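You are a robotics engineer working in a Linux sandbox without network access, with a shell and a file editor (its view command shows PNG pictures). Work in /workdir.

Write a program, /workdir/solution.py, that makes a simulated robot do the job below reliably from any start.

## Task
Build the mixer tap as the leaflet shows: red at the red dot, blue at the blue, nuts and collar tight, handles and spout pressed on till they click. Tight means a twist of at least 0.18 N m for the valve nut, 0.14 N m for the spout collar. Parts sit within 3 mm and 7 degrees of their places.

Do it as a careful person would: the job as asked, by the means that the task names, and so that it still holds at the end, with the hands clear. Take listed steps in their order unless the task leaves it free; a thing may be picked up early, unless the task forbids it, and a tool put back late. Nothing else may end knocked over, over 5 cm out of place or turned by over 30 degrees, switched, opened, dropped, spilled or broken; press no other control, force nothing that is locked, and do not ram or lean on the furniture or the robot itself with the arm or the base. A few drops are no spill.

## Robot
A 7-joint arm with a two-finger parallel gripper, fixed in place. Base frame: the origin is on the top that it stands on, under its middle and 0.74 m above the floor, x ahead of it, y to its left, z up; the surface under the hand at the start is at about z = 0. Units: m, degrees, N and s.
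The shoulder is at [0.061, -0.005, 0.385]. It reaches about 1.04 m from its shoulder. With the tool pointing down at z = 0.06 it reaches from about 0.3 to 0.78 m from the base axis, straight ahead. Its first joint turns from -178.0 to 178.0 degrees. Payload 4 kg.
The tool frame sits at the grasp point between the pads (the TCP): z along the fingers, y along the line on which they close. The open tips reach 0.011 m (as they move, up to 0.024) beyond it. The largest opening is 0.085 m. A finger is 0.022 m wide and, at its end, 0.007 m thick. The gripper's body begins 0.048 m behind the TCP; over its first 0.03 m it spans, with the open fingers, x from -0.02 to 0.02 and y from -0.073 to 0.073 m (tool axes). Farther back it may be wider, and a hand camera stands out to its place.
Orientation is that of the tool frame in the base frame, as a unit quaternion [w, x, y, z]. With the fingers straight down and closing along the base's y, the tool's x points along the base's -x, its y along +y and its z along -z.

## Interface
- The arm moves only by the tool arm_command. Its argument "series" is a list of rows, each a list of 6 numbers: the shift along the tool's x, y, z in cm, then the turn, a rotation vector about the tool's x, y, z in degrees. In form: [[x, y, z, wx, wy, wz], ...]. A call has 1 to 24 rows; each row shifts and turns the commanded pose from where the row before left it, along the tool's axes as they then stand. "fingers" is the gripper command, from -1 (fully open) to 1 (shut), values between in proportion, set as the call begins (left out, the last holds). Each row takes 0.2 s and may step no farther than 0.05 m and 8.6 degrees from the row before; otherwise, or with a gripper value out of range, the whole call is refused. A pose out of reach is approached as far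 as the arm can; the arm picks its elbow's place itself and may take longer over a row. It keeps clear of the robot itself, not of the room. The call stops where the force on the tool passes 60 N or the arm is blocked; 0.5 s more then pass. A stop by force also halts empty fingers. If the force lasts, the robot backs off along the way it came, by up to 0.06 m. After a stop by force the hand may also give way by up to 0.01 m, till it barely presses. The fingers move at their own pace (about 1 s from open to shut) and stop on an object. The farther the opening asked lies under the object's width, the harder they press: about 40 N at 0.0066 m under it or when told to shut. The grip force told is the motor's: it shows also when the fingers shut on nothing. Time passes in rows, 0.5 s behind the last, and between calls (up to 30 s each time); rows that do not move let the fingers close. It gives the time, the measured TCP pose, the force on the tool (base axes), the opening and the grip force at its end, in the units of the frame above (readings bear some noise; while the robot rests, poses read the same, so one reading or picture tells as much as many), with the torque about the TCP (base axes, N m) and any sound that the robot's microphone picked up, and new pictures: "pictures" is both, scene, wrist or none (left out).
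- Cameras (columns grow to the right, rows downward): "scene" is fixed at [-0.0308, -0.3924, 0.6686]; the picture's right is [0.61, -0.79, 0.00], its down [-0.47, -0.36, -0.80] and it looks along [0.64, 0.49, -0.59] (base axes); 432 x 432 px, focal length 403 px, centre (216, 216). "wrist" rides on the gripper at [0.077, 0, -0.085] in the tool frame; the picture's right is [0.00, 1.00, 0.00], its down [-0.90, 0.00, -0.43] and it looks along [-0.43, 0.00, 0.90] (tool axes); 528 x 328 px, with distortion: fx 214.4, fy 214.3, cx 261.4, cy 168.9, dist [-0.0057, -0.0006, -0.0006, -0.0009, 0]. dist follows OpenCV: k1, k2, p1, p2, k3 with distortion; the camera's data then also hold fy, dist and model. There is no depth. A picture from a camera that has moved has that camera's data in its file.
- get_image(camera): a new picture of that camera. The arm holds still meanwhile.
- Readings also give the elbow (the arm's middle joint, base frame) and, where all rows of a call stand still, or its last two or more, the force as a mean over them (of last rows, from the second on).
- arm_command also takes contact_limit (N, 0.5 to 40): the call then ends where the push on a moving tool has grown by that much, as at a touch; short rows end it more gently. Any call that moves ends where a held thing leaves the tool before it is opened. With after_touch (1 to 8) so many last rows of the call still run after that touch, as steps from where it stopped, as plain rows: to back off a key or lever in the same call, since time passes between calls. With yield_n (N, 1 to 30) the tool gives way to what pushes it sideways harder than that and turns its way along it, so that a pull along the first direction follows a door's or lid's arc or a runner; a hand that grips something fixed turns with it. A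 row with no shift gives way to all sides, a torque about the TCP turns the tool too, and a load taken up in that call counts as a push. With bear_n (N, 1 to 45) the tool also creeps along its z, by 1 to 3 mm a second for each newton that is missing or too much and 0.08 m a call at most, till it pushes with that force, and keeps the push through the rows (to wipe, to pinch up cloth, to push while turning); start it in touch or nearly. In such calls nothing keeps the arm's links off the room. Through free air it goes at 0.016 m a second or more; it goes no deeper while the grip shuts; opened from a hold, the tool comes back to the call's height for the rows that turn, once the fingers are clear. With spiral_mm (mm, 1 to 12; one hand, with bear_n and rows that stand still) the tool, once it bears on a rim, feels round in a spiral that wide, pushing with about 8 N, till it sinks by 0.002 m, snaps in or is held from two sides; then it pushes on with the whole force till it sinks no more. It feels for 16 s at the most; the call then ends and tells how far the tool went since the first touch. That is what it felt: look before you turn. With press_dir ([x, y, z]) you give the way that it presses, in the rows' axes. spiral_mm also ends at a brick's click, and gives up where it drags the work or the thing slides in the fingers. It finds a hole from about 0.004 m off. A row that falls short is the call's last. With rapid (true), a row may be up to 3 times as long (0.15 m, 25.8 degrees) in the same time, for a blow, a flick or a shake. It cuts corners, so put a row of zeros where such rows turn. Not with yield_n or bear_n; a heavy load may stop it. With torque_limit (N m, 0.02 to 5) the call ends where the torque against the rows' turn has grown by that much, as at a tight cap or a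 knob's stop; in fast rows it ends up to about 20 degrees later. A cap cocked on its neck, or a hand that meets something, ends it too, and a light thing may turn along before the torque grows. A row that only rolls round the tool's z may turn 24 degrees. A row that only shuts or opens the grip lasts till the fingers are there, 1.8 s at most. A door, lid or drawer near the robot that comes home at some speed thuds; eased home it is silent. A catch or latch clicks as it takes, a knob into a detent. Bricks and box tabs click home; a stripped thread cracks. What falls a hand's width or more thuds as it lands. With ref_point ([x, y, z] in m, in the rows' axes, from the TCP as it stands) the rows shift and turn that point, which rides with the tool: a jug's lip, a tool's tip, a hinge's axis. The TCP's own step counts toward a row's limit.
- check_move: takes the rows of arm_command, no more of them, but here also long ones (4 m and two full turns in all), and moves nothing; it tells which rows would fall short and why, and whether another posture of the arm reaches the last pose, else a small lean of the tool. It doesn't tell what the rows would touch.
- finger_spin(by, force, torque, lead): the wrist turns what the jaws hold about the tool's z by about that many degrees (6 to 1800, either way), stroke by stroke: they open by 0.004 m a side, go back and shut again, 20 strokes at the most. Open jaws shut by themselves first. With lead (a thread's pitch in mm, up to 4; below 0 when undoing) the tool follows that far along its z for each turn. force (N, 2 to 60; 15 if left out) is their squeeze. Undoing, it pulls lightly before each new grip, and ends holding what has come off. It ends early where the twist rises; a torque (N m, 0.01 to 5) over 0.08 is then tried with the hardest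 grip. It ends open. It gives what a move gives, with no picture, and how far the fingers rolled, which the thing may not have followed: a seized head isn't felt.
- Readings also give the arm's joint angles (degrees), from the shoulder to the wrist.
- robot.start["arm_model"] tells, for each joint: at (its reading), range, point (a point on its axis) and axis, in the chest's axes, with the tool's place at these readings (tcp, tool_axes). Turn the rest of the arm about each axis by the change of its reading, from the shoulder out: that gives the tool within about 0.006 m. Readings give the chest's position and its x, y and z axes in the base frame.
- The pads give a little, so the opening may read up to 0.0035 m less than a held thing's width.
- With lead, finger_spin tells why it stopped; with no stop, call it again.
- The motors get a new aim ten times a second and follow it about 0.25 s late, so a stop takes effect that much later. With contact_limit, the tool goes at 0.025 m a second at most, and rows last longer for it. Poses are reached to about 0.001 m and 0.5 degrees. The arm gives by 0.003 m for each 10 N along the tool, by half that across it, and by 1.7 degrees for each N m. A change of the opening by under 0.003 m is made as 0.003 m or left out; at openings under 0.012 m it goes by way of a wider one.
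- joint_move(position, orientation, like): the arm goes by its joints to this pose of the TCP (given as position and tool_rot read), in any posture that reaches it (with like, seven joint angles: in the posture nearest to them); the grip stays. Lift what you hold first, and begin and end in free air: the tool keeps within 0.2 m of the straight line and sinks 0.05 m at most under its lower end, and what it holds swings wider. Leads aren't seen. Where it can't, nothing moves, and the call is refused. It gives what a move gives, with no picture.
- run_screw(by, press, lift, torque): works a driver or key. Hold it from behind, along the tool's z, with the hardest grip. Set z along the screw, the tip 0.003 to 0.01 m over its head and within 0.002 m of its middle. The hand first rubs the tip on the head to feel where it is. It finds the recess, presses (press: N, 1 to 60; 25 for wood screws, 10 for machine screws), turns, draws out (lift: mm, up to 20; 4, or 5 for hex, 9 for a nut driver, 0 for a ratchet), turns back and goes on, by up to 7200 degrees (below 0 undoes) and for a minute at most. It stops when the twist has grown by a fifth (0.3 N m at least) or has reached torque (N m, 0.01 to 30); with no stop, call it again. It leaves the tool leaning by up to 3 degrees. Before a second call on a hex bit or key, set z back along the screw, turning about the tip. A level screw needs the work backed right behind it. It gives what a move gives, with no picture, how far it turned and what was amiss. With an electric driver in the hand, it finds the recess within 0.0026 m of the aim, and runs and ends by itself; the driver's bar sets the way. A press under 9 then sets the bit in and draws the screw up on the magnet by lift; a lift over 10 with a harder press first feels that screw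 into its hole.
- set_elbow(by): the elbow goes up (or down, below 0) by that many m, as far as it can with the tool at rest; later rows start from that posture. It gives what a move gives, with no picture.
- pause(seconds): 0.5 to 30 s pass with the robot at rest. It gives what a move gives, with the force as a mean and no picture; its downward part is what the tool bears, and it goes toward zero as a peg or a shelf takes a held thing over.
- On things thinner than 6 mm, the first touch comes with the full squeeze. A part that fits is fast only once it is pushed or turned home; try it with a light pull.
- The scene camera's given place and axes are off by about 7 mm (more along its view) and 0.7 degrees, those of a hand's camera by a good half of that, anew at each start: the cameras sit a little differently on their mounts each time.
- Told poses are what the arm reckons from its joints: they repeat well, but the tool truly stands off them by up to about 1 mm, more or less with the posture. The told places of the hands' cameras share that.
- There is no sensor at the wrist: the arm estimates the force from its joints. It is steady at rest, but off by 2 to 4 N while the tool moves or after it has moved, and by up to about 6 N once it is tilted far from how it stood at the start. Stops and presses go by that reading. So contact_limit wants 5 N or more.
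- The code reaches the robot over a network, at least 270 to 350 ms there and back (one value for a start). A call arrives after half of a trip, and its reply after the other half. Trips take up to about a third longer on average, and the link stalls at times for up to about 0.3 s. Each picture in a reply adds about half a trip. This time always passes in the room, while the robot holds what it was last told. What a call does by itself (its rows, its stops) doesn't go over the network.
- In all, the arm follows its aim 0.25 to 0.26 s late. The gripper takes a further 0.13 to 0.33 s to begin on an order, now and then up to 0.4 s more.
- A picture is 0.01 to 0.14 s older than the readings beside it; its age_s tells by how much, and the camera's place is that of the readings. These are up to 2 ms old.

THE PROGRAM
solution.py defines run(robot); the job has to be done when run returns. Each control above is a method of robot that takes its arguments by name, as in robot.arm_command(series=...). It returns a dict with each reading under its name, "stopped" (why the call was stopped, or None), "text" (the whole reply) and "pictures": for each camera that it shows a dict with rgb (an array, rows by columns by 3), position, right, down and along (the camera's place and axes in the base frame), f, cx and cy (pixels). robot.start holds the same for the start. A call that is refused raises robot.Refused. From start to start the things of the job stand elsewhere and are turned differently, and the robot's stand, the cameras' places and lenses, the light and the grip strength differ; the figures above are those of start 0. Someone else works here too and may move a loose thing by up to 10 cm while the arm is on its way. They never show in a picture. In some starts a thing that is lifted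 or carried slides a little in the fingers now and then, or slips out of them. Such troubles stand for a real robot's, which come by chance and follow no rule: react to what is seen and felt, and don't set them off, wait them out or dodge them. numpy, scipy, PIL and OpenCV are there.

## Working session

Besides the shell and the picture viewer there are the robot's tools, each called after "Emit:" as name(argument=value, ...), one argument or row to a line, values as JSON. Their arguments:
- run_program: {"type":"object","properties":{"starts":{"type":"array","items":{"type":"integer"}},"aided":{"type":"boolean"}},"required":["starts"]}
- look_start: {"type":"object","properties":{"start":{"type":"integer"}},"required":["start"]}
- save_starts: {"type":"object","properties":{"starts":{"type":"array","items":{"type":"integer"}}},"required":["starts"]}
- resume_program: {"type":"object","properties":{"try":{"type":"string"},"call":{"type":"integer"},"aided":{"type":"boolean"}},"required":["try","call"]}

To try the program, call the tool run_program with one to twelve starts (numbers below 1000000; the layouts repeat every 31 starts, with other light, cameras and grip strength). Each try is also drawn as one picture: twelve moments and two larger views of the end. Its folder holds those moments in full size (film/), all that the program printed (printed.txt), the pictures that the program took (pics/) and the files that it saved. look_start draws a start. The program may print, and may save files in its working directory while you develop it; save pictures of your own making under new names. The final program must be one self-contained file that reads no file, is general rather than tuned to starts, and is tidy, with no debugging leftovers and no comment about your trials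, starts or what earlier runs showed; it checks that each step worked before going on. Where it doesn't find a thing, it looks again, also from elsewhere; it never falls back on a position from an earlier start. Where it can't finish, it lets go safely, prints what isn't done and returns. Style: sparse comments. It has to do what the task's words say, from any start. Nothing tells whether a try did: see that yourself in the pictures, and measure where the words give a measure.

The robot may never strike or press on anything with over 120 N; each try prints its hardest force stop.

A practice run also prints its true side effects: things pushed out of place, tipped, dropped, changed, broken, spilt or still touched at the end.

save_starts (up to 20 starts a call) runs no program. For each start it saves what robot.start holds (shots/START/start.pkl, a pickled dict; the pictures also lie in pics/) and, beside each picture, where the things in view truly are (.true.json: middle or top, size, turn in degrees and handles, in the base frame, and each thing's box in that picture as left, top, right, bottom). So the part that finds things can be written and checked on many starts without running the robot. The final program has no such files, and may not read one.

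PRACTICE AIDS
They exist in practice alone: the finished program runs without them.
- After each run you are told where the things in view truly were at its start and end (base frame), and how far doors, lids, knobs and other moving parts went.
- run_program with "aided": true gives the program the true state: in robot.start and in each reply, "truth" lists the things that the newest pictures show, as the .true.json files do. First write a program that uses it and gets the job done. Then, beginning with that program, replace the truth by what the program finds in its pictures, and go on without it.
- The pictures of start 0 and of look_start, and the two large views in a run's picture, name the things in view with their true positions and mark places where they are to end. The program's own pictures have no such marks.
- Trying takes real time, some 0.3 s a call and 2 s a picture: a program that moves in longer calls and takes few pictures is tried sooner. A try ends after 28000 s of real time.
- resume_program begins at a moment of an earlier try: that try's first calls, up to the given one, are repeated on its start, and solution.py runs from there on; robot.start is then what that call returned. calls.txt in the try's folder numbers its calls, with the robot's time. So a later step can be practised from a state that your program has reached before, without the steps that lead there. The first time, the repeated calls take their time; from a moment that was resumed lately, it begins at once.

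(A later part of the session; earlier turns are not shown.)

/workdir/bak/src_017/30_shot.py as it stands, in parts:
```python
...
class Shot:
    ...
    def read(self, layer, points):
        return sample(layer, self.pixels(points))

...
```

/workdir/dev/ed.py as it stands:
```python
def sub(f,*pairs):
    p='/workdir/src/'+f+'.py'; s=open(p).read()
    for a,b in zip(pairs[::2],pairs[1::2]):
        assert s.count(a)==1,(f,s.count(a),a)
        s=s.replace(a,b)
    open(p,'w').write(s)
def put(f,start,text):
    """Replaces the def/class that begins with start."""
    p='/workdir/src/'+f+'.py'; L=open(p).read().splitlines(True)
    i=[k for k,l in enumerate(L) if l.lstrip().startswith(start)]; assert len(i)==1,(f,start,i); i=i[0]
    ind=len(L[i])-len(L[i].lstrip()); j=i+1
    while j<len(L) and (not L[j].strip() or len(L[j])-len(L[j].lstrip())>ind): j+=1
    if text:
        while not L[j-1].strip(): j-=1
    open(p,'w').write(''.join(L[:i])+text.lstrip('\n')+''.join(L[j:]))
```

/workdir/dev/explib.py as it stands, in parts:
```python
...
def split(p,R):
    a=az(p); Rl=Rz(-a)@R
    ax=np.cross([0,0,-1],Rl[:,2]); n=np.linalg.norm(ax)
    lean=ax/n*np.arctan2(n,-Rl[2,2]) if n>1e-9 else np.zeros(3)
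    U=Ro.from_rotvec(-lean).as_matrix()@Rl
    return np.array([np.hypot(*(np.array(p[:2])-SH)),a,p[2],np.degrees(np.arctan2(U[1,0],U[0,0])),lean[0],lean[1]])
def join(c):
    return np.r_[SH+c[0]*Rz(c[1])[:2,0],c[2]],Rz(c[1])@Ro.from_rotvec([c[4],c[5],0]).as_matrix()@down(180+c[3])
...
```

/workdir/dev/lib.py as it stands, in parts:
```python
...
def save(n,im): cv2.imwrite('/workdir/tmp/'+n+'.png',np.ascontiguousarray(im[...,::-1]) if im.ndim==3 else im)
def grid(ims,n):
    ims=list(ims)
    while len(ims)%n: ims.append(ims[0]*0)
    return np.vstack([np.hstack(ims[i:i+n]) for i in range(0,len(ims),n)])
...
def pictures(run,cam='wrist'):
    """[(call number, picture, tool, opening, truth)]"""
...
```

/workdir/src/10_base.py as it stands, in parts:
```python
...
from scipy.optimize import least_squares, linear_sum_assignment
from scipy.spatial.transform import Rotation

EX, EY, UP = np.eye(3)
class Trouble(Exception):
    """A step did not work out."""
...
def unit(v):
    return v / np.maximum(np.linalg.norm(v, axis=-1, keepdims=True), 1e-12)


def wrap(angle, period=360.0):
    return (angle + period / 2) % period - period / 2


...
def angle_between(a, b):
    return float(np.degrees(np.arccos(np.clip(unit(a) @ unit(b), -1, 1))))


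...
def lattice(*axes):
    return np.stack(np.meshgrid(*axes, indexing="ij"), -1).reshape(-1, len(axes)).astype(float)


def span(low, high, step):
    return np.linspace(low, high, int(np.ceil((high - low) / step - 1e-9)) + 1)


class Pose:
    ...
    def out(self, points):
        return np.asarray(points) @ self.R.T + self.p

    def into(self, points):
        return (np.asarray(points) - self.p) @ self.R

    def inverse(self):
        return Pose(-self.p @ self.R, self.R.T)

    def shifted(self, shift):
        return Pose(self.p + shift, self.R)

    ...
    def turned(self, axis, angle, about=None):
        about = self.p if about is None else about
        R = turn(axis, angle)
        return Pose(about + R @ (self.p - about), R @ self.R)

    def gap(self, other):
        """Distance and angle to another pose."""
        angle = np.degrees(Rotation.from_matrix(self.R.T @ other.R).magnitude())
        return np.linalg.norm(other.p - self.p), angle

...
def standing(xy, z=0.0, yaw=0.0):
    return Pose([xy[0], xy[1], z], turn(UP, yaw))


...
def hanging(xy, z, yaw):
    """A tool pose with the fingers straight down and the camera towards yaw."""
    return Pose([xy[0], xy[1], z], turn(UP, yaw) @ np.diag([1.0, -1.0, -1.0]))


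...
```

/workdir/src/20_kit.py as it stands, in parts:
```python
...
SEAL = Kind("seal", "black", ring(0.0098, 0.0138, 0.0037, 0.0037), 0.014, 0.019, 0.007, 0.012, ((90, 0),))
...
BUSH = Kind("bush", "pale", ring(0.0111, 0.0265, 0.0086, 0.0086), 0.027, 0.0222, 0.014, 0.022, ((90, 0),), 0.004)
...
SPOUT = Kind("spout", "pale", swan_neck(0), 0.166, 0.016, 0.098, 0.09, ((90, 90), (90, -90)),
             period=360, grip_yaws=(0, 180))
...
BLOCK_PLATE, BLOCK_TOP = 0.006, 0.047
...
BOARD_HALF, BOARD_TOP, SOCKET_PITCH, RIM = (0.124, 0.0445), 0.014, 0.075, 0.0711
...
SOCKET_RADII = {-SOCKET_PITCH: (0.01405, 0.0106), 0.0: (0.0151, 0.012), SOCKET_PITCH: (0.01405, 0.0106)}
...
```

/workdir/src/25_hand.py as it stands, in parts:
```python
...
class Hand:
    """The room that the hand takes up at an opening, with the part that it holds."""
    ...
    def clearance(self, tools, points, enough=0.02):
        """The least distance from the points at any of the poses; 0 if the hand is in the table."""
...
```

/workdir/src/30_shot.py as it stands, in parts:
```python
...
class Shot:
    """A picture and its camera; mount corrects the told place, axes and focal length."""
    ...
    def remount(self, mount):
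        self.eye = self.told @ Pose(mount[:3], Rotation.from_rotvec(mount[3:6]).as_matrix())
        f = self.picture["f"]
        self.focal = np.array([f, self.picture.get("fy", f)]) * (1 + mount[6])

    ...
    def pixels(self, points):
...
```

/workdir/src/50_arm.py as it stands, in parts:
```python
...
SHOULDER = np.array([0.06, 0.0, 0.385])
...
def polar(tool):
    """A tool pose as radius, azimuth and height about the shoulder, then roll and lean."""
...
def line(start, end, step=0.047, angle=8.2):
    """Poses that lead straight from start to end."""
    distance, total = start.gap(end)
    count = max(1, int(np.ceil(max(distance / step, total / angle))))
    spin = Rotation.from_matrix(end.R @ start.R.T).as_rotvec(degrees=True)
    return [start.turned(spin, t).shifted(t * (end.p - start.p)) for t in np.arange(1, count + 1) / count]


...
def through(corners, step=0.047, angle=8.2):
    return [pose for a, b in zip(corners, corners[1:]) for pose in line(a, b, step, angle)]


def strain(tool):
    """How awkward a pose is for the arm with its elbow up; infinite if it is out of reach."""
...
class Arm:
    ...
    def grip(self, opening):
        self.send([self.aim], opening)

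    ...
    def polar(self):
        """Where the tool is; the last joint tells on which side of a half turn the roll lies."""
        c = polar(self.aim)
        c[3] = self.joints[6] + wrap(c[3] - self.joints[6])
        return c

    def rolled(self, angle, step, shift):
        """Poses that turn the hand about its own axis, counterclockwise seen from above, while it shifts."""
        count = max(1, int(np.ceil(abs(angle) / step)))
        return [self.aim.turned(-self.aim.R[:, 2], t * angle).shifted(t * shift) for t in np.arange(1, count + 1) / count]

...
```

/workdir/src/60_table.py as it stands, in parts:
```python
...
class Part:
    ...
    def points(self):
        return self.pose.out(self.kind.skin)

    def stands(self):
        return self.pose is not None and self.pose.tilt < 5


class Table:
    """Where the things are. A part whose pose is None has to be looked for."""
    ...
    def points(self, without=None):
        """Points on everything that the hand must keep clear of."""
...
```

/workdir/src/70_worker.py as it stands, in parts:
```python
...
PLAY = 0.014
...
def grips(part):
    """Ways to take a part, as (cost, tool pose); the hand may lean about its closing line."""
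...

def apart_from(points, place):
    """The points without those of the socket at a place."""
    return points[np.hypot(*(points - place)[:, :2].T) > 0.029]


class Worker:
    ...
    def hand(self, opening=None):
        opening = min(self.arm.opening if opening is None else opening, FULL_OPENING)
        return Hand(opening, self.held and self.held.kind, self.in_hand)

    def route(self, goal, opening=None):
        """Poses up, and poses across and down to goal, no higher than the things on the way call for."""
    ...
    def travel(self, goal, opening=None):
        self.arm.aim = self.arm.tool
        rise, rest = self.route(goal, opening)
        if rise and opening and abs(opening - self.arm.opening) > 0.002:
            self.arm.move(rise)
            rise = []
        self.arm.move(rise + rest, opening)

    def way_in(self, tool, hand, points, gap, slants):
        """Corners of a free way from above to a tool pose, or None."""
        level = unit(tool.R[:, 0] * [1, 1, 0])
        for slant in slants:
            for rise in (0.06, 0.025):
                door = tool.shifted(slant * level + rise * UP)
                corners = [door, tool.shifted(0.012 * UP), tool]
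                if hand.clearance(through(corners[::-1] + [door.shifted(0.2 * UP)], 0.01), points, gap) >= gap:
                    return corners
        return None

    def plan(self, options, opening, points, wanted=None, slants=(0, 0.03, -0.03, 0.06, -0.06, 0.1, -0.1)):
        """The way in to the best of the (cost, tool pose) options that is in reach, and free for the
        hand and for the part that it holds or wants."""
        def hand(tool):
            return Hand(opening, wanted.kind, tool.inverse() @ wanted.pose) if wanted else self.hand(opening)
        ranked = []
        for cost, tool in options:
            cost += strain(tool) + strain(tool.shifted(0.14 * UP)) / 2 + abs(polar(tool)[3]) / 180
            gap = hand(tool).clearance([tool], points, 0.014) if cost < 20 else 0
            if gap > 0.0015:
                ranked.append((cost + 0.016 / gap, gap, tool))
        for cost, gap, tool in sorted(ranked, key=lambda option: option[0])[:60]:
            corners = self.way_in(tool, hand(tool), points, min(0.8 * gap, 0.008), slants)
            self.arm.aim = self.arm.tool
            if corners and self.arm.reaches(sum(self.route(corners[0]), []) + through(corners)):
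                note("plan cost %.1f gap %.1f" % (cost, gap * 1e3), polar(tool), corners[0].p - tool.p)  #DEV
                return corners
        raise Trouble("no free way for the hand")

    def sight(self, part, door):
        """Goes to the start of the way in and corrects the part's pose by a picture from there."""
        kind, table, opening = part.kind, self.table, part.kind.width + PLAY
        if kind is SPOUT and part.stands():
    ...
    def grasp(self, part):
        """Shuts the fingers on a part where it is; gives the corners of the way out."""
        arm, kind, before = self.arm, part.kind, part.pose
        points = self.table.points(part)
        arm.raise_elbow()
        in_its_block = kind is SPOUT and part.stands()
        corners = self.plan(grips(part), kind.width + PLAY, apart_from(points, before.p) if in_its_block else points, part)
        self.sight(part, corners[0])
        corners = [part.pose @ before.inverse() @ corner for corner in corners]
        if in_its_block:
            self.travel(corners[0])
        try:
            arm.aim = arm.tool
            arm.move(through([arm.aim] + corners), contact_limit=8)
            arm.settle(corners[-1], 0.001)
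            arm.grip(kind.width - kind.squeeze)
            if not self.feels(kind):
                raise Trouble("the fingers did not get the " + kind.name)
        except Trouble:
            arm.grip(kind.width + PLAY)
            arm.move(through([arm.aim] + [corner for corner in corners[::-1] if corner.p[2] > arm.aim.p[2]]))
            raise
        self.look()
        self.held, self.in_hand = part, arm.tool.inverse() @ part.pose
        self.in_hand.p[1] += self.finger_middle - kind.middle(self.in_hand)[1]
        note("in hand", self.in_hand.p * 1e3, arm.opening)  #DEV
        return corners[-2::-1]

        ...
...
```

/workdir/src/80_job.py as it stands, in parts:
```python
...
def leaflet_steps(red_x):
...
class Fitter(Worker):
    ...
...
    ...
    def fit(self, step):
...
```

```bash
        self.arm.move(through([self.arm.aim] + way_out, 0.006 if part.kind is SPOUT else 0.016))

    def held_pose(self):
        return self.arm.tool @ self.in_hand

    def let_go(self):
        part = self.held
        part.pose, self.held = self.held_pose(), None
        self.arm.grip(part.kind.width + PLAY)

    def holds_true(self):
        """Whether a new picture shows the held part sitting in the fingers as it was taken."""
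        shots, shape = [self.look()], self.held.kind.shape
        here, best = (search(shots, shape, [self.held_pose()], np.outer(span(-reach, reach, 0.0003), self.arm.tool.R[:, 0]))[1]
                      for reach in (0.0018, 0.009))
        fit = refine(shots, shape, self.held_pose(), self.arm.tool.R.T[:2])  #DEV
        note("hold", (fit.p - self.held_pose().p) @ self.arm.tool.R * 1e3, "%.2f best %.2f at 0" % (here, best), self.arm.opening, self.held_pose().p, true(self.held.kind, self.held_pose().p))  #DEV
        return here > 0.6 * best

    def free_spots(self, count=10):
        """Places near the board with room for the hand, the best first."""
        points = self.table.points(self.held)
        spots = self.table.board.out(lattice(span(-0.24, 0.24, 0.02), span(-0.2, 0.1, 0.02), [0]))
        room = np.array([np.hypot(*(points - spot)[:, :2].T).min() for spot in spots])
        off_reach = np.abs(np.hypot(*(spots - SHOULDER)[:, :2].T) - 0.55)
        cost = 0.1 * (off_reach + np.linalg.norm(spots - self.table.board.p, axis=1)) - np.minimum(room, 0.07)
        return spots[np.argsort(cost)][:4 * count:4]

    def layings(self):
        """Ways to put the held part on the table, as (cost, tool pose): standing if the hand can lean
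        that far, else on its side with its top towards the robot, for the next grip to stand it up."""
        kind, axis = self.held.kind, self.in_hand.R[:, 2]
        askew, spots = heading((-axis[2], -axis[0])), self.free_spots()
        for tilt, side, yaw in lattice([0, 10, kind.falls[0][0]], [-1, 1], span(0, 345, 15)):
            lean = wrap(side * tilt - askew)
            if abs(lean) < 60 and (tilt or side > 0):
                R = leaning(yaw, lean) @ self.in_hand.R
                for spot in spots:
                    cost = tilt / 5 if tilt <= 10 else 8 + angle_between(R[:, 2] * (1, 1, 0), -spot) / 45
                    yield cost, kind.resting(spot, R).shifted(0.003 * UP) @ self.in_hand.inverse()

    def set_down(self):
        """Puts the held part on a free spot, from where it can be taken better."""
        arm, part = self.arm, self.held
        corners = self.plan(self.layings(), part.kind.width + PLAY, self.table.points(part))
        self.travel(corners[0])
        arm.move(through(corners[:2], 0.022))
        arm.feel(-0.018 * UP)
        self.let_go()
        R = turn(UP, part.pose.yaw) if part.pose.tilt < 30 else part.pose.R
        part.pose = part.kind.resting(part.kind.middle(part.pose), R)
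        arm.move(through([arm.aim] + corners[-2::-1]))

    def make_room(self, place):
        """Swings the spout round in its block if its arch hangs over a place where the hand has to work."""
        arm, table, spout = self.arm, self.table, self.table.spout
        if spout.fitted or not spout.stands():
            return

        def room(angle, places):
            arch = spout.pose.turned(UP, angle).out(np.outer(span(0, 0.092, 0.01), EX))
            return min(0.08, np.linalg.norm((arch[:, None] - places)[..., :2], axis=2).min())
        others = [part.pose.p for part in table.parts if part.pose and part is not spout]
        others += [table.board.out(x * EX) for x in SOCKET_RADII]
        tool = min((tool for cost, tool in grips(spout) if not cost), key=lambda tool: abs(polar(tool)[3]))
        hand = Hand(SPOUT.width + PLAY, SPOUT, tool.inverse() @ spout.pose)
        points, angles = apart_from(table.points(spout), spout.pose.p), [0]
        for side in (-1, 1):
            angles += takewhile(lambda a: abs(polar(tool)[3] + a) < 140
                                and hand.clearance([tool.turned(UP, a)], points, 0.012) >= 0.012, side * span(10, 120, 10))
        angle = max(angles, key=lambda a: 2 * room(a, [place]) + room(a, others) - 1e-5 * abs(a))
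        if room(angle, [place]) > room(0, [place]) + 0.018:
            note("SAY swing", angle, "%.3f %.3f %.3f" % (room(0, [place]), room(angle, [place]), room(angle, others)))  #DEV
            self.grasp(spout)
            arm.move(arm.rolled(angle, 6, 0 * UP))
            self.let_go()
            spout.pose = in_block(table.block, spout.pose.yaw)
            arm.move(line(arm.aim, arm.aim.shifted(0.08 * UP), 0.02))


E
cat > src/80_job.py <<'E'
# ---------------------------------------------------------------- the job

PITCH = 0.0015


@dataclass
class Step:
    """A part goes onto the socket at x. Heights of its foot: above entry it is clear of the tap, under
    inside it has found its way in, at rest it is let go, and at home it ends."""
    kind: Kind
    x: float
    entry: float
    inside: float
    rest: float
    home: float
    twist: float = 0.0
    click: bool = False


def leaflet_steps(red_x):
    sides = {"red": red_x, "blue": -red_x}
    return ([Step(SEAL, x, 0.072, 0.0675, 0.0655, 0.04) for x in sides.values()]
            + [Step(CARTRIDGES[colour], x, 0.072, 0.06, 0.054, 0.054) for colour, x in sides.items()]
            + [Step(NUT, x, 0.108, 0.0702, 0.068, 0.064, twist=0.3) for x in sides.values()]
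            + [Step(BUSH, 0, 0.072, 0.065, 0.061, 0.047), Step(COLLAR, 0, 0.075, 0.0704, 0.068, 0.064, twist=0.26)]
            + [Step(SHROUD, x, 0.108, 0.066, 0.06, 0.06) for x in sides.values()]
            + [Step(HANDLES[colour], x, 0.108, 0.098, 0.091, 0.09, click=True) for colour, x in sides.items()]
            + [Step(SPOUT, 0, 0.078, 0.06, 0.047, 0.047, click=True)])


def likeliest_opening(touches):
    """Where an opening lies, from the places at which a part has landed on its bevelled rim."""
    spots, touches = level_shifts(0.008, 0.0002), np.array(touches)
    off = np.linalg.norm((spots[:, None] - touches)[..., :2], axis=2)
    level = touches[:, 2] - np.minimum(off, 0.0027)
    uneven = np.log1p(((level - np.median(level, axis=1, keepdims=True)) / 0.0005) ** 2).sum(1)
    tried = 3 * np.exp(-(off / 0.001) ** 2).sum(1)
    far = 2 * np.log1p(((spots[:, :2] / (0.0013, 0.0008)) ** 2).sum(1))
    return spots[np.argmin(uneven + tried + far)]


class Fitter(Worker):
    """Carries out the leaflet's steps."""

    def read_steps(self):
        for _ in range(3):
            with suppress(Trouble):
                shots = self.get_bearings()
                left, right = (share(shots, "red", dot) - share(shots, "blue", dot) for dot in self.table.board.out(DOTS))
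                return leaflet_steps(-SOCKET_PITCH if left > right else SOCKET_PITCH)
        raise Trouble("the tap's board was not found")

    def seat(self, step, height):
        return self.table.board @ standing((step.x, 0), height, -90)

    def points_round(self, step):
        return apart_from(self.table.points(self.held), self.seat(step, 0).p)

    def choose(self, kind):
        for wide in (True, False, None):
            found = [part for part in self.table.parts if part.kind is kind and part.pose and not part.fitted]
            if found:
                return min(found, key=lambda part: np.linalg.norm(part.pose.p - self.table.board.p))
            if wide is not None:
                self.look_round(kind, wide)
        raise Trouble("no %s is to be seen" % kind.name)

    def bring(self, step):
        """Ends with the part held over its socket; one that is held askew is put down and taken anew."""
        kind = step.kind
        for _ in range(6):
            part = self.choose(kind)
            if kind is not SPOUT:
                self.make_room(self.seat(step, 0).p)
                self.make_room(part.pose.p)
            self.take(part)
            if kind is SPOUT or part.stands() and self.in_hand.tilt > 168:
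                tools = [(0, self.seat(step, step.rest).turned(UP, a) @ self.in_hand.inverse())
                         for a in np.arange(0, 360, kind.period or 10)]
                tool = self.plan(tools, kind.width + PLAY, self.points_round(step), slants=[0])[-1]
                tool = tool.shifted((step.entry + 0.008 - step.rest) * UP)
                self.travel(tool)
                self.arm.settle(tool, 0.001)
                if self.holds_true() or kind is SPOUT:
                    return
            self.set_down()
        raise Trouble("the %s keeps sliding in the fingers" % kind.name)

    def lower(self, step):
        """Lowers the held part to its rest; where it lands on a rim, it is lifted and tried a little aside."""
        arm, socket = self.arm, standing(self.seat(step, 0).p, 0, self.arm.tool.yaw)
        drops_in = step.rest - step.home > 0.01
        over, touches = arm.aim.shifted(-0.003 * UP), []
        for _ in range(16):
            target = socket.out(likeliest_opening(touches)) if touches else socket.p
            over = over.shifted((target - self.held_pose().p) * (1, 1, 0))
            arm.move([arm.aim.at_height(over.p[2] + 0.005), over.shifted(0.005 * UP), over])
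            touched = arm.feel((step.rest - (0 if drops_in else 0.006) - self.held_pose().p[2]) * UP)
            touches.append(socket.into(self.held_pose().p))
            note("lowered", round((touches[-1][2] - step.rest) * 1e3, 1), touches[-1][:2] * 1e3, "aimed", socket.into(target)[:2] * 1e3, touched)  #DEV
            if touches[-1][2] < step.inside:
                if (touched or drops_in) and self.feels(step.kind):
                    return
                break
            over = over.at_height(arm.tool.p[2] + 0.003)
        raise Trouble("the %s does not find its seat" % step.kind.name)

    def free_rolls(self, step, tool, hand):
        """The widest range of rolls through which the hand can turn at a socket."""
        rolls, points = span(-100, 100, 5), self.points_round(step)
        for gap in (0.012, 0.008, 0.005, 0.002):
            free = [hand.clearance([tool.turned(UP, roll)], points, gap) >= gap for roll in rolls]
            runs = [rolls[run] for run in ndimage.find_objects(ndimage.label(free)[0])]
            widest = max(runs, key=len, default=[])
            if len(widest) > 9:
                return widest[0], widest[-1]
        raise Trouble("no room to turn the " + step.kind.name)

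    def strokes(self, step, sense, turns):
        """Grips a nut anew for each stroke. Gives the roll at which the stroke has to end, and the
        twist that is read with open fingers."""
        arm, kind, axis = self.arm, step.kind, self.seat(step, 0).p
        opening, idle = kind.width + 0.011, []
        tool = hanging(axis, step.rest + 0.001 + tip_reach(kind.width), heading(axis - SHOULDER))
        first, last = self.free_rolls(step, tool, Hand(opening))[::sense]
        start = tool.turned(UP, first)
        while turns > 0:
            if arm.opening < opening - 0.003:
                arm.grip(opening)
            idle.append(arm.twist())
            arm.aim = arm.tool
            back = arm.rolled(first - arm.polar()[3], 22, start.p - arm.aim.p)
            arm.move(back + line(back[-1], start))
            arm.settle(start, 0.0008)
            idle.append(arm.twist())
            arm.grip(0)
            if not self.feels(kind):
                raise Trouble("the %s is not on its thread" % kind.name)
            yield last, np.mean(idle)
            turns -= max(abs(first - arm.polar()[3]), 30) / 360

    def screw(self, step):
        """Runs a nut down stroke by stroke until it holds the twist."""
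        arm = self.arm
        for last, idle in self.strokes(step, -1, 6):
            angle = last + 18 - arm.polar()[3]
            stop = arm.send(arm.rolled(angle, 12, PITCH * angle / 360 * UP), torque_limit=0.28)
            note("stroke", round(last + 18 - angle - arm.polar()[3]), bool(stop), arm.twist())  #DEV
            if (stop or arm.twist() - idle > 0.15) and self.tighten(step.twist, idle, last):
                arm.grip(step.kind.width + 0.011)
                return
        raise Trouble("the %s does not come tight" % step.kind.name)

    def tighten(self, wanted, idle, last_roll):
        """Turns on in small steps and reads the twist at rest, where the reading is steady."""
        arm, twists = self.arm, []
        while arm.polar()[3] > last_roll + 2:
            arm.move(arm.rolled(-3, 3, 0 * UP))
            twists.append(arm.twist() - idle)
            if len(twists) >= 4 and not 0.07 < np.mean(twists[-4:]) < wanted:
                break
        note("twists", np.round(twists, 2), "idle %.2f" % idle)  #DEV
        return len(twists) >= 4 and np.mean(twists[-4:]) >= wanted

    def unscrew(self, step):
        """Turns a nut back until a light pull lifts it."""
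        arm = self.arm
        for last, _ in self.strokes(step, 1, 5):
            angle = last - arm.polar()[3]
            arm.move(arm.rolled(angle, 12, PITCH * angle / 360 * UP))
            if not arm.feel(0.006 * UP, 8):
                return
        raise Trouble("the %s does not come off" % step.kind.name)

    def press(self, kind, clicks):
        """Pushes harder and harder until one more click has been heard."""
        for force in (15, 25, 35, 45, 45):
            self.arm.bear(force)
            if self.arm.clicks > clicks:
                note("click at", force)  #DEV
                return
        raise Trouble("the %s did not click" % kind.name)

    def press_cap(self, step, clicks):
        arm = self.arm
        tool = hanging(self.seat(step, 0).p, step.inside + step.kind.height + tip_reach(0) + 0.002, arm.tool.yaw)
        arm.move(line(arm.aim, tool))
        arm.grip(0)
        arm.settle(tool, 0.0006)
        arm.feel(-0.015 * UP)
        self.press(step.kind, clicks)

    def shows_home(self, step, shots):
        if step.kind is SEAL:
            mouth = self.seat(step, RIM)
            _, clear = search(shots, Shape([(r, 0) for r in SOCKET_RADII[step.x]]), [mouth], level_shifts(0.001, 0.0005))
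            note("seal check %.2f %.2f" % (clear, share(shots, "black", mouth.p + level_shifts(0.005, 0.001))), true(SEAL, mouth.p))  #DEV
            return clear > 0.6 and share(shots, "black", mouth.p + level_shifts(0.005, 0.001)) > 0.58
        shape = NECK if step.kind is SPOUT else step.kind.shape
        pose, _ = search(shots, shape, [self.seat(step, step.home)], np.outer(span(-0.002, 0.012, 0.0005), UP))
        pose = refine(shots, shape, pose, (UP,), (UP,) if step.kind.period else ())
        note("check", step.kind.name, "dz %.1f" % (1e3 * (pose.p[2] - step.home)), "%.2f/%.1f" % (match(shots, shape, pose), pose.gap(self.seat(step, 0))[1]), true(step.kind, pose.p))  #DEV
        return pose.p[2] < step.home + 0.003 and pose.gap(self.seat(step, 0))[1] < 6 and match(shots, shape, pose) > 0.2

    def check(self, step):
        """Looks at the fitted part, and again from other sides if that leaves a doubt."""
        arm, shots = self.arm, []
        above = max(step.entry, step.home + step.kind.height) + 0.04
        arm.move(line(arm.aim, arm.aim.at_height(above), 0.022))
        side = -np.sign(arm.polar()[3]) or 1
        for tool in [hanging(arm.aim.p, above + 0.01, arm.aim.yaw + side * a) for a in (0, 90, 45)]:
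            if shots:
                if self.hand().clearance([tool], self.table.points(), 0.01) < 0.01:
                    continue
                self.travel(tool)
            shots.append(self.look())
            if (step.kind is not SPOUT or len(shots) > 1) and self.shows_home(step, shots):
                return
        raise Trouble("the %s does not sit right" % step.kind.name)

    def take_back(self, step, part, tool):
        """Takes a part that does not sit right off the tap again, if it is there."""
        arm, kind = self.arm, step.kind
        self.travel(tool.shifted(0.04 * UP), kind.width + PLAY)
        arm.feel(-0.038 * UP, 8)
        arm.grip(kind.width - kind.squeeze)
        if self.feels(kind):
            if step.twist:
                self.unscrew(step)
            if arm.feel(0.03 * UP, 40):
                raise Trouble("the %s does not come off" % kind.name)
            self.held = part
        part.fitted, part.pose = False, None

    def fit(self, step):
        self.bring(step)
        part, clicks = self.held, self.arm.clicks
        self.lower(step)
        tool = self.arm.tool
        if step.kind is SPOUT:
            self.press(SPOUT, clicks)
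        self.let_go()
        part.fitted, part.pose = True, self.seat(step, step.home)
        try:
            if step.twist:
                self.screw(step)
            elif step.click and step.kind is not SPOUT:
                self.press_cap(step, clicks)
            self.check(step)
        except Trouble:
            note("TROUBLE after release", sys.exc_info()[1])  #DEV
            self.take_back(step, part, tool)
            raise

    def empty_hand(self):
        arm = self.arm
        arm.aim = arm.tool
        arm.send([arm.aim] * 4)
        if self.held and self.feels(self.held.kind):
            self.set_down()
        self.held = None

    def complete(self, step, tries=6):
        """Fits a part; whenever something goes wrong, it frees the hand, looks round and begins anew."""
        fitted = sum(part.fitted for part in self.table.parts)
        for tries_left in reversed(range(tries)):
            try:
                self.fit(step)
                return
            except Trouble as trouble:
                note("TROUBLE", trouble); self.look(); self.robot.get_image(camera="scene")  #DEV
                if not tries_left or fitted != sum(part.fitted for part in self.table.parts):
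                    raise
                print("Trying the %s again: %s." % (step.kind.name, trouble))
            self.empty_hand()
            self.look_round(step.kind)

    def withdraw(self):
        """Lets go of what is held, where it is borne, and takes the hand up out of the way."""
        arm = self.arm
        with suppress(Trouble):
            self.empty_hand()
        with suppress(Trouble):
            if self.held:
                arm.feel(-0.25 * UP)
            if arm.reading["grasp_force"] > 2:
                arm.grip(arm.opening + PLAY)
            arm.move(line(arm.aim, arm.aim.at_height(max(arm.aim.p[2], OVERVIEW))))


def run(robot):
    fitter, steps = Fitter(robot), leaflet_steps(SOCKET_PITCH)
    try:
        steps = fitter.read_steps()
        while steps:
            note("STEP", steps[0].kind.name, steps[0].x)  #DEV
            fitter.complete(steps[0])
            steps.pop(0)
        print("The tap is built.")
    except (Trouble, robot.Refused) as trouble:
        print("Stopped: %s. Not done: %s." % (trouble, ", ".join(step.kind.name for step in steps)))
    fitter.withdraw()
E
python - <<'E'
exec(open('/workdir/dev/ed.py').read())
sub('10_base','from dataclasses import dataclass\nfrom functools import cached_property\n','from contextlib import suppress\nfrom dataclasses import dataclass\nfrom functools import cached_property\nfrom itertools import takewhile\n')
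E
sed -i 's/^import pickle as _pickle/import sys, pickle as _pickle/' dev/devlog.py; python dev/build.py; python - <<'E'
import pickle
a=pickle.load(open('/workdir/tmp/all.pkl','rb')); b=pickle.load(open('/workdir/tmp/boards.pkl','rb'))
print(type(a),len(a),str(a[0])[:500]); print(type(b),str(b[0])[:200])
E
```

```text
1536 lines
<class 'dict'> 31 [{'name': 'seat seal', 'centre': [0.286, 0.283, 0.007], 'size': [0.02, 0.019, 0.014], 'yaw': -114.0, 'tilt': 0, 'foot_top_z': [0.0, 0.014], 'box': [65, 275, 76, 286]}, {'name': 'red cartridge', 'centre': [0.498, 0.12, 0.027], 'size': [0.02, 0.02, 0.054], 'yaw': 86.0, 'tilt': 0, 'foot_top_z': [0.0, 0.054], 'box': [181, 244, 189, 264]}, {'name': 'valve shroud', 'centre': [0.284, 0.17, 0.014], 'size': [0.044, 0.044, 0.027], 'yaw': -7.0, 'tilt': 0, 'foot_top_z': [0.0, 0.027], 'box': [90, 291, 113, 3
<class 'dict'> (array([ 0.50832349,  0.22328758, -0.0080734 ]), 0.29441758422455394)
```

```bash
cd /workdir && cat > dev/mock.py <<'E'
"""Dry run of the planning on the known layouts, with an ideal arm and no pictures."""
exec(open('/workdir/dev/lib.py').read())
ALL=pickle.load(open('/workdir/tmp/all.pkl','rb')); BOARDS=pickle.load(open('/workdir/tmp/boards.pkl','rb'))
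LOG=[]
def note(*a):
    s=' '.join(map(str,a))
    if s.startswith('plan') and float(s.split()[2])>4: LOG.append('plan%s/%s'%(s.split()[2],s.split()[4]))
    if s.startswith(('SAY','TROUBLE')): LOG.append('<'+s+'>')
def true(*a): return ''
def table_of(n):
    p,yaw=BOARDS[n]; t=Table(standing(p,0,yaw)); used=set()
    for th in ALL[n]:
        c=th['centre']
        if th['name']=='leaflet': t.leaflet=standing(c,0,th['yaw'])@standing((0,-0.0975))
        elif th['name']=='swan spout': t.spout.pose=standing(c,BLOCK_PLATE,th['yaw']-90)@standing((-0.047,0)); t.block=standing(t.spout.pose.p,0,th['yaw'])
        elif th['name']!='spout block':
            for part in t.parts:
                if not part.pose and part.kind is not SPOUT and all(w in th['name'] for w in part.kind.name.split()): part.pose=standing(c,0,th['yaw']); break
    if not t.leaflet: t.leaflet=t.board@standing((0,0.22))
    return t
class MockArm(Arm):
    def __init__(s,f):
        s.f=f; s.tool=s.aim=hanging((0.52,-0.15),0.37,0); s.opening=0.085; s.joints=np.zeros(7); s.clicks=0; s.reading={'grasp_force':0}; s.worst=0.02; s.rows_=0; s.top=0
    def send(s,poses,opening=None,**o):
        f=s.f
        if opening is not None: s.opening=max(opening,f.width) if f.near() else opening
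        tgt=f.held or f.target
        pts=f.table.points(tgt)
        for p in through([s.aim]+poses,0.012,6):
            q=pts
            for ax in [f.table.board.out(x*EX) for x in SOCKET_RADII]+[f.table.block.p]:
                if np.hypot(*(p.p-ax)[:2])<0.012 or (f.held and np.hypot(*((p@f.in_hand).p-ax)[:2])<0.005): q=apart_from(q,ax)
            g=f.hand().clearance([p],q,0.02); s.worst=min(s.worst,g)
            s.joints[6]+=wrap(polar(p)[3]-s.joints[6]); s.top=max(s.top,abs(s.joints[6]))
            if strain(p)==np.inf and 'FAR' not in LOG: LOG.append('FAR')
        for a,b in zip([s.aim]+poses,poses):
            d,ang=a.gap(b); assert d<0.05 and (ang<8.6 or ang<24 and angle_between(a.R[:,2],b.R[:,2])<1e-3),(d,ang)
        s.rows_+=len(poses); s.tool=s.aim=poses[-1]
    def reaches(s,poses): return all(strain(p)<np.inf for p in poses)
    def twist(s): return 0
    def raise_elbow(s): pass
    def bear(s,*a,**k): s.clicks+=1
    def feel(s,shift,limit=5):
        s.send(line(s.aim,s.aim.shifted(shift+0.004*UP),0.01)); return True
class Mock(Fitter):
    def __init__(s,table):
        s.table=table; s.held=s.in_hand=s.target=None; s.finger_middle=0; s.arm=MockArm(s); s.width=0
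    def near(s): return s.target is not None and s.target.pose is not None and s.arm.tool.p[2]-0.024<s.target.points()[:,2].max()
    def look(s): pass
    def sight(s,part,door):
        s.target=None
        if part.kind is SPOUT and part.stands(): s.travel(min([door.shifted(0.035*UP).turned(UP,a) for a in (-90,90)],key=lambda t:abs(polar(t)[3])),part.kind.width+PLAY)
        else: s.travel(door,part.kind.width+PLAY)
        s.target=part; s.width=part.kind.width; LOG.append('T')
    def holds_true(s): return True
    def shows_home(s,*a): return True
    def screw(s,step):
        for last,_ in s.strokes(step,-1,0.01):
            r=s.arm.polar()[3]-last
            if r<195: LOG.append('roll%d'%r)
            s.arm.send(s.arm.rolled(-r,12,0*UP))
        s.arm.grip(step.kind.width+0.011)
if __name__=='__main__':
  for n in map(int,sys.argv[1:]):
    f=Mock(table_of(n)); out=''; t0=time.time(); takes=0
    if not f.table.block: print(n,'no spout known'); continue
    for step in leaflet_steps(-SOCKET_PITCH):
        if not any(p.kind is step.kind and p.pose and not p.fitted for p in f.table.parts): continue
        LOG.clear(); f.arm.worst=0.02
        try: f.fit(step)
        except Trouble as e: LOG.append('<<%s>>'%e); f.held=None
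        if f.arm.worst<0.004: LOG.append('gap%.1f'%(f.arm.worst*1e3))
        takes+=LOG.count('T')-1
        if set(LOG)!={'T'}: out+=' | %s: %s'%(step.kind.name[:6],' '.join(LOG))
    print(n,'+%d'%takes,'j7 %d'%f.arm.top,'%ds'%(time.time()-t0),out,flush=True)
E
export OMP_NUM_THREADS=1; (python dev/mock.py $(seq 0 15) > tmp/m1.txt 2>&1 &  python dev/mock.py $(seq 16 30) > tmp/m2.txt 2>&1; wait); cat tmp/m1.txt tmp/m2.txt | cut -c1-260
```

```text
0 +1 j7 132 31s  | seal: T <<the seal does not find its seat>> | seal: T <<the seal does not find its seat>> | nut: T roll140 | bush: T <<the bush does not find its seat>>
1 +1 j7 100 26s  | seal: T <<the seal does not find its seat>> | seal: T <<the seal does not find its seat>> | bush: T <<the bush does not find its seat>>
2 +3 j7 100 32s  | seal: T <<the seal does not find its seat>> | seal: T <<the seal does not find its seat>> | nut: T T roll140 | bush: T <<the bush does not find its seat>> | collar: T roll125
3 +2 j7 100 29s  | seal: T <<the seal does not find its seat>> | seal: T <<the seal does not find its seat>> | nut: T roll155 | bush: T <<the bush does not find its seat>> | collar: T roll120
4 +2 j7 154 29s  | seal: T <<the seal does not find its seat>> | seal: T <<the seal does not find its seat>> | nut: T roll145 | collar: <SAY swing -50.0 0.013 0.080 0.080> T T
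5 +1 j7 122 26s  | seal: T <<the seal does not find its seat>> | seal: T <<the seal does not find its seat>> | bush: T <<the bush does not find its seat>>
6 +1 j7 100 31s  | seal: T <<the seal does not find its seat>> | seal: T <<the seal does not find its seat>> | nut: T roll110 | nut: T roll155 | bush: T <<the bush does not find its seat>> | collar: T roll120
7 +1 j7 100 34s  | seal: T <<the seal does not find its seat>> | seal: T <<the seal does not find its seat>> | blue c: <<no free way for the hand>> | nut: T roll140 | bush: T <<the bush does not find its seat>> | collar: T roll115
8 +3 j7 100 32s  | seal: T <<the seal does not find its seat>> | seal: T <<the seal does not find its seat>> | nut: T T roll100 | bush: T <<the bush does not find its seat>> | collar: T roll150
9 +5 j7 100 33s  | seal: T <<the seal does not find its seat>> gap0.0 | seal: T <<the seal does not find its seat>> | bush: T <<the bush does not find its seat>> | collar: <SAY swing -50.0 0.013 0.080 0.080> T T
10 +3 j7 153 31s  | seal: T <<the seal does not find its seat>> | seal: T <<the seal does not find its seat>> | nut: T T roll150 | bush: T <<the bush does not find its seat>> | collar: T roll130
11 +3 j7 100 35s  | seal: T <<the seal does not find its seat>> | seal: T <<the seal does not find its seat>> | collar: <SAY swing -60.0 0.012 0.080 0.080> T T
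12 +3 j7 100 33s  | seal: T <<the seal does not find its seat>> | seal: T <<the seal does not find its seat>> | nut: T roll80 | bush: T <<the bush does not find its seat>> | collar: T roll50 gap0.0
13 +1 j7 100 27s  | seal: T <<the seal does not find its seat>> gap0.0 | seal: T <<the seal does not find its seat>> | bush: <<no free way for the hand>> | collar: <SAY swing -50.0 0.012 0.080 0.080> T T
14 +3 j7 108 36s  | seal: T <<the seal does not find its seat>> | seal: T <<the seal does not find its seat>>
15 +3 j7 123 32s  | seal: T <<the seal does not find its seat>> | seal: T <<the seal does not find its seat>> | bush: T T <<the bush does not find its seat>> | collar: <SAY swing -50.0 0.013 0.080 0.080> T T
16 +0 j7 100 31s  | seal: <<no free way for the hand>> | seal: <<no free way for the hand>> | bush: T <<the bush does not find its seat>>
17 +2 j7 115 31s  | seal: T <<the seal does not find its seat>> | seal: T <<the seal does not find its seat>> | nut: T gap0.6 | bush: <<no free way for the hand>> | collar: <SAY swing -50.0 0.012 0.080 0.080> T T
18 +3 j7 138 32s  | seal: T <<the seal does not find its seat>> | seal: T <<the seal does not find its seat>> | red ca: <SAY swing -110.0 0.055 0.080 0.080> T T | bush: T <<the bush does not find its seat>> | shroud: plan4.5/14.0 T T
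19 +3 j7 100 28s  | seal: T <<the seal does not find its seat>> | seal: T <<the seal does not find its seat>> | nut: T T roll150 | bush: T <<the bush does not find its seat>> | collar: T roll120
20 +-1 j7 100 29s  | seal: <<no free way for the hand>> | seal: <<no free way for the hand>> | bush: T <<the bush does not find its seat>>
21 +0 j7 106 31s  | seal: T <<the seal does not find its seat>> | seal: T <<the seal does not find its seat>> | bush: T <<the bush does not find its seat>> | blue h: <<no free way for the hand>>
22 +5 j7 119 43s  | seal: plan7.0/3.9 T T <<the seal does not find its seat>> gap3.2 | seal: T <<the seal does not find its seat>> | nut: T T roll145 | bush: T <<the bush does not find its seat>> | collar: <SAY swing -50.0 0.013 0.080 0.080> FAR T T gap3.6
23 +2 j7 100 33s  | seal: T <<the seal does not find its seat>> | seal: T <<the seal does not find its seat>> | nut: T roll100 | nut: T T roll150 | collar: T roll50
24 +3 j7 100 36s  | seal: T <<the seal does not find its seat>> | seal: T <<the seal does not find its seat>> | nut: T T roll145
25 +1 j7 100 23s  | seal: T <<the seal does not find its seat>> | seal: T <<the seal does not find its seat>> | bush: T <<the bush does not find its seat>>
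26 +2 j7 100 31s  | seal: T <<the seal does not find its seat>> | seal: T <<the seal does not find its seat>> | nut: T roll55 | bush: T <<the bush does not find its seat>> | collar: T roll115
27 +2 j7 100 33s  | seal: T <<the seal does not find its seat>> | seal: T <<the seal does not find its seat>> | nut: T T roll65 | bush: T <<the bush does not find its seat>> | collar: T roll45 gap0.0
28 +4 j7 100 28s  | seal: T <<the seal does not find its seat>> | seal: T <<the seal does not find its seat>> | bush: T <<the bush does not find its seat>>
29 +3 j7 100 33s  | seal: T <<the seal does not find its seat>> | seal: T <<the seal does not find its seat>>
30 +5 j7 100 38s  | seal: T <<the seal does not find its seat>> | seal: T <<the seal does not find its seat>> | bush: T <<the bush does not find its seat>> | collar: <SAY swing -50.0 0.013 0.080 0.080> T plan6.7/6.0 T T
```

```bash
cd /workdir && cat > tmp/v.py <<'E'
exec(open('dev/lib.py').read())
ALL=pickle.load(open('tmp/all.pkl','rb')); B=pickle.load(open('tmp/boards.pkl','rb')); out={}
for n in range(31):
    st=pickle.load(open(f'shots/{n}/start.pkl','rb')); sh=Shot(st['pictures']['scene'])
    tr=json.load(open(glob.glob(f'shots/{n}/pics/*scene.true.json')[0])); tr=tr if isinstance(tr,list) else tr['things']
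    T=[t for t in tr if any(w in t['name'] for w in ('seal','nut','shroud','bush','collar')) and min(t['box'])>0 and max(t['box'])<431]
    P=np.array([t['centre'] for t in T]); U=np.array([[(t['box'][0]+t['box'][2])/2,(t['box'][1]+t['box'][3])/2] for t in T])
    p,yaw=B[n]; px=sh.pixels(p+0.03*UP)
    def res(x):
        sh.remount(np.r_[x*0.01,0]); return np.r_[(sh.pixels(P)-U).ravel(),0.4*x]
    r=least_squares(res,np.zeros(6),loss='soft_l1'); res(r.x)
    q=least_squares(lambda v: sh.pixels(np.r_[v,0.03])-px,p[:2]).x
    out[n]=(q,yaw); print(n,np.round(q,3),round(yaw),end='; ')
pickle.dump(out,open('tmp/boards2.pkl','wb'))
E
python tmp/v.py
```

```text
0 [0.51  0.231] 0; 1 [0.558 0.279] 1; 2 [0.461 0.281] 1; 3 [0.508 0.28 ] -1; 4 [0.458 0.18 ] -1; 5 [0.508 0.18 ] -1; 6 [0.558 0.28 ] -1; 7 [0.458 0.28 ] 0; 8 [0.171 0.558] 90; 9 [0.592 0.22 ] -180; 10 [0.558 0.18 ] -1; 11 [0.558 0.229] -1; 12 [0.444 0.275] 45; 13 [0.262 0.501] -135; 14 [0.459 0.229] 1; 15 [0.475 0.081] -134; 16 [0.458 0.28 ] 1; 17 [ 0.487 -0.092] -46; 18 [0.558 0.229] 0; 19 [0.508 0.28 ] 0; 20 [ 0.23  -0.457] -90; 21 [0.475 0.217] -135; 22 [0.557 0.23 ] 0; 23 [0.458 0.23 ] 0; 24 [0.458 0.229] 0; 25 [0.508 0.229] 0; 26 [0.558 0.18 ] -1; 27 [0.458 0.229] 1; 28 [0.558 0.228] 1; 29 [0.445 0.277] 45; 30 [0.374 0.204] 45; 
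```

```bash
cd /workdir && cat > tmp/e.py <<'E'
exec(open('dev/ed.py').read())
sub('10_base','from scipy.spatial.transform','from scipy.spatial import KDTree\nfrom scipy.spatial.transform')
put('70_worker','def way_in','')
sub('70_worker','def apart_from','''def way_in(tool, checks, gap, slants):
    """Corners of a way from above to a tool pose that is free for all (hand, points), or None."""
    level = unit(tool.R[:, 0] * (1, 1, 0))
    for slant, rise in lattice(slants, (0.06, 0.025)):
        door = tool.shifted(slant * level + rise * UP)
        corners = [door, tool.shifted(0.012 * UP), tool]
        poses = through(corners[::-1] + [door.shifted(0.2 * UP)], 0.01)
        if all(hand.clearance(poses, points, gap) >= gap for hand, points in checks):
            return corners
    return None


def apart_from''')
put('70_worker','def plan','''
    def plan(self, options, opening, points, wanted=None, slants=(0, 0.03, -0.03, 0.06, -0.06, 0.1, -0.1)):
        """The way in to the best of the (cost, tool pose) options that is in reach, and free for the
        hand and for the part that it holds or wants."""
        hand, ranked = self.hand(opening), []
        for cost, tool in options:
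            cost += strain(tool) + strain(tool.shifted(0.14 * UP)) / 2 + abs(polar(tool)[3]) / 180
            gap = hand.clearance([tool], points, 0.014) if cost < 30 else 0
            if gap > 0.0015:
                ranked.append((cost + 0.016 / gap, gap, tool))
        for cost, gap, tool in sorted(ranked, key=lambda option: option[0])[:100]:
            checks = [(hand, points)]
            if wanted:
                checks.append((Hand(opening, wanted.kind, tool.inverse() @ wanted.pose),
                               points[KDTree(wanted.points()).query(points)[0] > 0.012]))
            corners = way_in(tool, checks, min(0.8 * gap, 0.008), slants)
            self.arm.aim = self.arm.tool
            if corners and self.arm.reaches(sum(self.route(corners[0]), []) + through(corners)):
                note("plan cost %.1f gap %.1f" % (cost, gap * 1e3), polar(tool), corners[0].p - tool.p)  #DEV
                return corners
        raise Trouble("no free way for the hand")
''')
sub('70_worker','''        points = self.table.points(part)
        arm.raise_elbow()
        in_its_block = kind is SPOUT and part.stands()
        corners = self.plan(grips(part), kind.width + PLAY, apart_from(points, before.p) if in_its_block else points, part)
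''','''        arm.raise_elbow()
        corners = self.plan(grips(part), kind.width + PLAY, self.table.points(part), part)
''','''        if in_its_block:
''','''        if kind is SPOUT:
''','''span(0, 0.092, 0.01), EX))
            return min(0.08, ''','''span(0.03, 0.092, 0.01), EX))
            return min(0.085, ''','''        others = [part.pose.p''','''        if room(0, [place]) > 0.072:
            return
        others = [part.pose.p''','room(0, [place]) + 0.018','room(0, [place]) + 0.012')
sub('80_job','''            arm.aim = arm.tool
            back =''','''            if not min(first, last) - 4 < arm.polar()[3] < max(first, last) + 4:
                self.travel(start)
            arm.aim = arm.tool
            back =''')
s=open('dev/mock.py').read().replace('boards.pkl','boards2.pkl').replace('shift+0.004*UP','shift+(0.006 if s.f.held.kind not in (SEAL,BUSH) or shift[2]==-0.018 else 0)*UP').replace('standing(p,0,yaw))','standing(p,0,round(yaw/45)*45))').replace("if r<195","if r<110")
open('dev/mock.py','w').write(s)
E
python tmp/e.py; export OMP_NUM_THREADS=1; (python dev/mock.py $(seq 0 15) > tmp/m1.txt 2>&1 &  python dev/mock.py $(seq 16 30) > tmp/m2.txt 2>&1; wait); cat tmp/m1.txt tmp/m2.txt | cut -c1-260
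```

```text
Traceback (most recent call last):
  File "/workdir/dev/mock.py", line 70, in <module>
    try: f.fit(step)
         ~~~~~^^^^^^
  File "/workdir/src/80_job.py", line 250, in fit
    self.press_cap(step, clicks)
    ~~~~~~~~~~~~~~^^^^^^^^^^^^^^
  File "/workdir/src/80_job.py", line 192, in press_cap
    arm.feel(-0.015 * UP)
    ~~~~~~~~^^^^^^^^^^^^^
  File "/workdir/dev/mock.py", line 44, in feel
    s.send(line(s.aim,s.aim.shifted(shift+(0.006 if s.f.held.kind not in (SEAL,BUSH) or shift[2]==-0.018 else 0)*UP),0.01)); return True
                                                    ^^^^^^^^^^^^^
AttributeError: 'NoneType' object has no attribute 'kind'
Traceback (most recent call last):
  File "/workdir/dev/mock.py", line 70, in <module>
    try: f.fit(step)
         ~~~~~^^^^^^
  File "/workdir/src/80_job.py", line 250, in fit
    self.press_cap(step, clicks)
    ~~~~~~~~~~~~~~^^^^^^^^^^^^^^
  File "/workdir/src/80_job.py", line 192, in press_cap
    arm.feel(-0.015 * UP)
    ~~~~~~~~^^^^^^^^^^^^^
  File "/workdir/dev/mock.py", line 44, in feel
    s.send(line(s.aim,s.aim.shifted(shift+(0.006 if s.f.held.kind not in (SEAL,BUSH) or shift[2]==-0.018 else 0)*UP),0.01)); return True
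                                                    ^^^^^^^^^^^^^
AttributeError: 'NoneType' object has no attribute 'kind'
```

```bash
cd /workdir && sed -i 's/0.006 if s.f.held.kind not in/0.006 if s.f.target.kind not in/' dev/mock.py; export OMP_NUM_THREADS=1; (python dev/mock.py $(seq 0 15) > tmp/m1.txt 2>&1 &  python dev/mock.py $(seq 16 30) > tmp/m2.txt 2>&1; wait); cat tmp/m1.txt tmp/m2.txt | cut -c1-260
```

```text
0 +1 j7 132 23s 
1 +1 j7 100 24s 
2 +4 j7 100 27s  | collar: <SAY swing -20.0 0.067 0.085 0.085> T T
3 +3 j7 100 29s 
4 +3 j7 100 26s  | collar: <SAY swing -60.0 0.013 0.085 0.085> T T
5 +1 j7 122 19s 
6 +3 j7 100 25s  | collar: <SAY swing -40.0 0.062 0.085 0.085> T T
7 +3 j7 125 28s  | red ca: <SAY swing -70.0 0.062 0.085 0.085> T T | blue c: T gap3.2
8 +3 j7 101 24s  | nut: T T roll90
9 +5 j7 100 20s  | seal: T gap0.0 | collar: <SAY swing -60.0 0.013 0.085 0.085> T T
10 +3 j7 153 17s 
11 +3 j7 100 20s  | collar: <SAY swing -60.0 0.012 0.085 0.085> T T
12 +4 j7 100 27s  | nut: T roll95 | collar: T roll55
13 +3 j7 100 21s  | seal: T gap0.0 | bush: plan5.2/6.5 T T gap2.1 | collar: <SAY swing -60.0 0.012 0.085 0.085> T T
14 +4 j7 128 26s  | collar: <SAY swing -20.0 0.070 0.085 0.085> T T
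15 +3 j7 123 23s  | collar: <SAY swing -60.0 0.013 0.085 0.085> T T
16 +2 j7 142 27s 
17 +4 j7 100 30s  | nut: T gap0.0 | bush: plan5.5/11.4 T T | collar: <SAY swing -60.0 0.012 0.085 0.085> T T
18 +3 j7 114 27s  | red ca: <SAY swing 120.0 0.055 0.085 0.084> T T | nut: T T roll50 | shroud: plan5.7/11.0 T T
19 +3 j7 100 29s 
20 +2 j7 100 23s 
21 +1 j7 107 18s  | collar: <SAY swing -40.0 0.067 0.085 0.085> T T | blue h: <<no free way for the hand>>
22 +5 j7 100 32s  | seal: plan7.5/3.5 T T gap2.9 | collar: <SAY swing -60.0 0.013 0.085 0.085> FAR T T gap3.6 | spout: plan7.9/14.0 T
23 +3 j7 100 26s  | collar: <SAY swing -40.0 0.062 0.085 0.085> T T
24 +3 j7 100 24s 
25 +1 j7 100 14s 
26 +3 j7 100 19s 
27 +3 j7 100 25s  | nut: T T roll70 | collar: T roll45
28 +4 j7 100 28s 
29 +3 j7 100 25s 
30 +5 j7 117 25s  | collar: <SAY swing -60.0 0.013 0.085 0.085> T plan5.9/4.4 T T gap3.1
```

```bash
cd /workdir && cat > tmp/v.py <<'E'
__name__='x'
exec(open('dev/mock.py').read())
ims=[]
for n in (9,13,17,21,22,12,18,30):
    t=table_of(n); P=t.board.into(t.points()); P=P[np.argsort(P[:,2])]
    im=np.full((330,460,3),255,np.uint8); k=520
    uv=lambda p:(int(230+p[0]*k),int(200-p[1]*k))
    col=cv2.applyColorMap(np.clip(P[:,2]/0.25*255,0,255).astype(np.uint8)[:,None],cv2.COLORMAP_JET)[:,0,::-1]
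    for p,c in zip(P,col): cv2.circle(im,uv(p),1,c.tolist(),-1)
    for p in t.parts:
        if p.pose: cv2.putText(im,''.join(w[:2] for w in p.kind.name.split()),uv(t.board.into(p.pose.p)+[.012,-.03,0]),0,0.4,(0,0,0))
    cv2.line(im,uv([0,0]),uv(t.board.into(SHOULDER)),(200,0,200)); cv2.putText(im,str(n),(5,320),0,0.8,(0,0,0)); im[-1]=im[:,-1]=0
    ims.append(im)
save('a',grid(ims,4))
E
python tmp/v.py; python - <<'E'
s=open('/workdir/dev/mock.py').read()
s=s.replace("s.worst=min(s.worst,g)\n","""
            if g<s.worst: s.worst=g; s.where=(np.round(f.table.board.into(p.p),3),round(polar(p)[3]),bool(f.held))
""").replace("LOG.append('gap%.1f'%(f.arm.worst*1e3))","LOG.append('gap%.1f %s %s %s'%(f.arm.worst*1e3,*f.arm.where))")
open('/workdir/dev/mock.py','w').write(s)
E
OMP_NUM_THREADS=1 python dev/mock.py 9 13 17 22
```

```text
9 +5 j7 100 26s  | seal: T gap0.0 [0.072 0.37  0.37 ] 18 False | collar: <SAY swing -60.0 0.013 0.085 0.085> T T
13 +3 j7 100 23s  | seal: T gap0.0 [0.049 0.487 0.345] 22 False | bush: plan5.2/6.5 T T gap2.1 [-0.071 -0.065  0.049] 69 True | collar: <SAY swing -60.0 0.012 0.085 0.085> T T
17 +4 j7 100 21s  | nut: T gap0.0 [-0.074  0.001  0.095] 16 False | bush: plan5.5/11.4 T T | collar: <SAY swing -60.0 0.012 0.085 0.085> T T
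22 +5 j7 100 30s  | seal: plan7.5/3.5 T T gap2.9 [-0.031  0.069  0.03 ] 60 False | collar: <SAY swing -60.0 0.013 0.085 0.085> FAR T T gap3.6 [0.163 0.129 0.128] -65 True | spout: plan7.9/14.0 T
```

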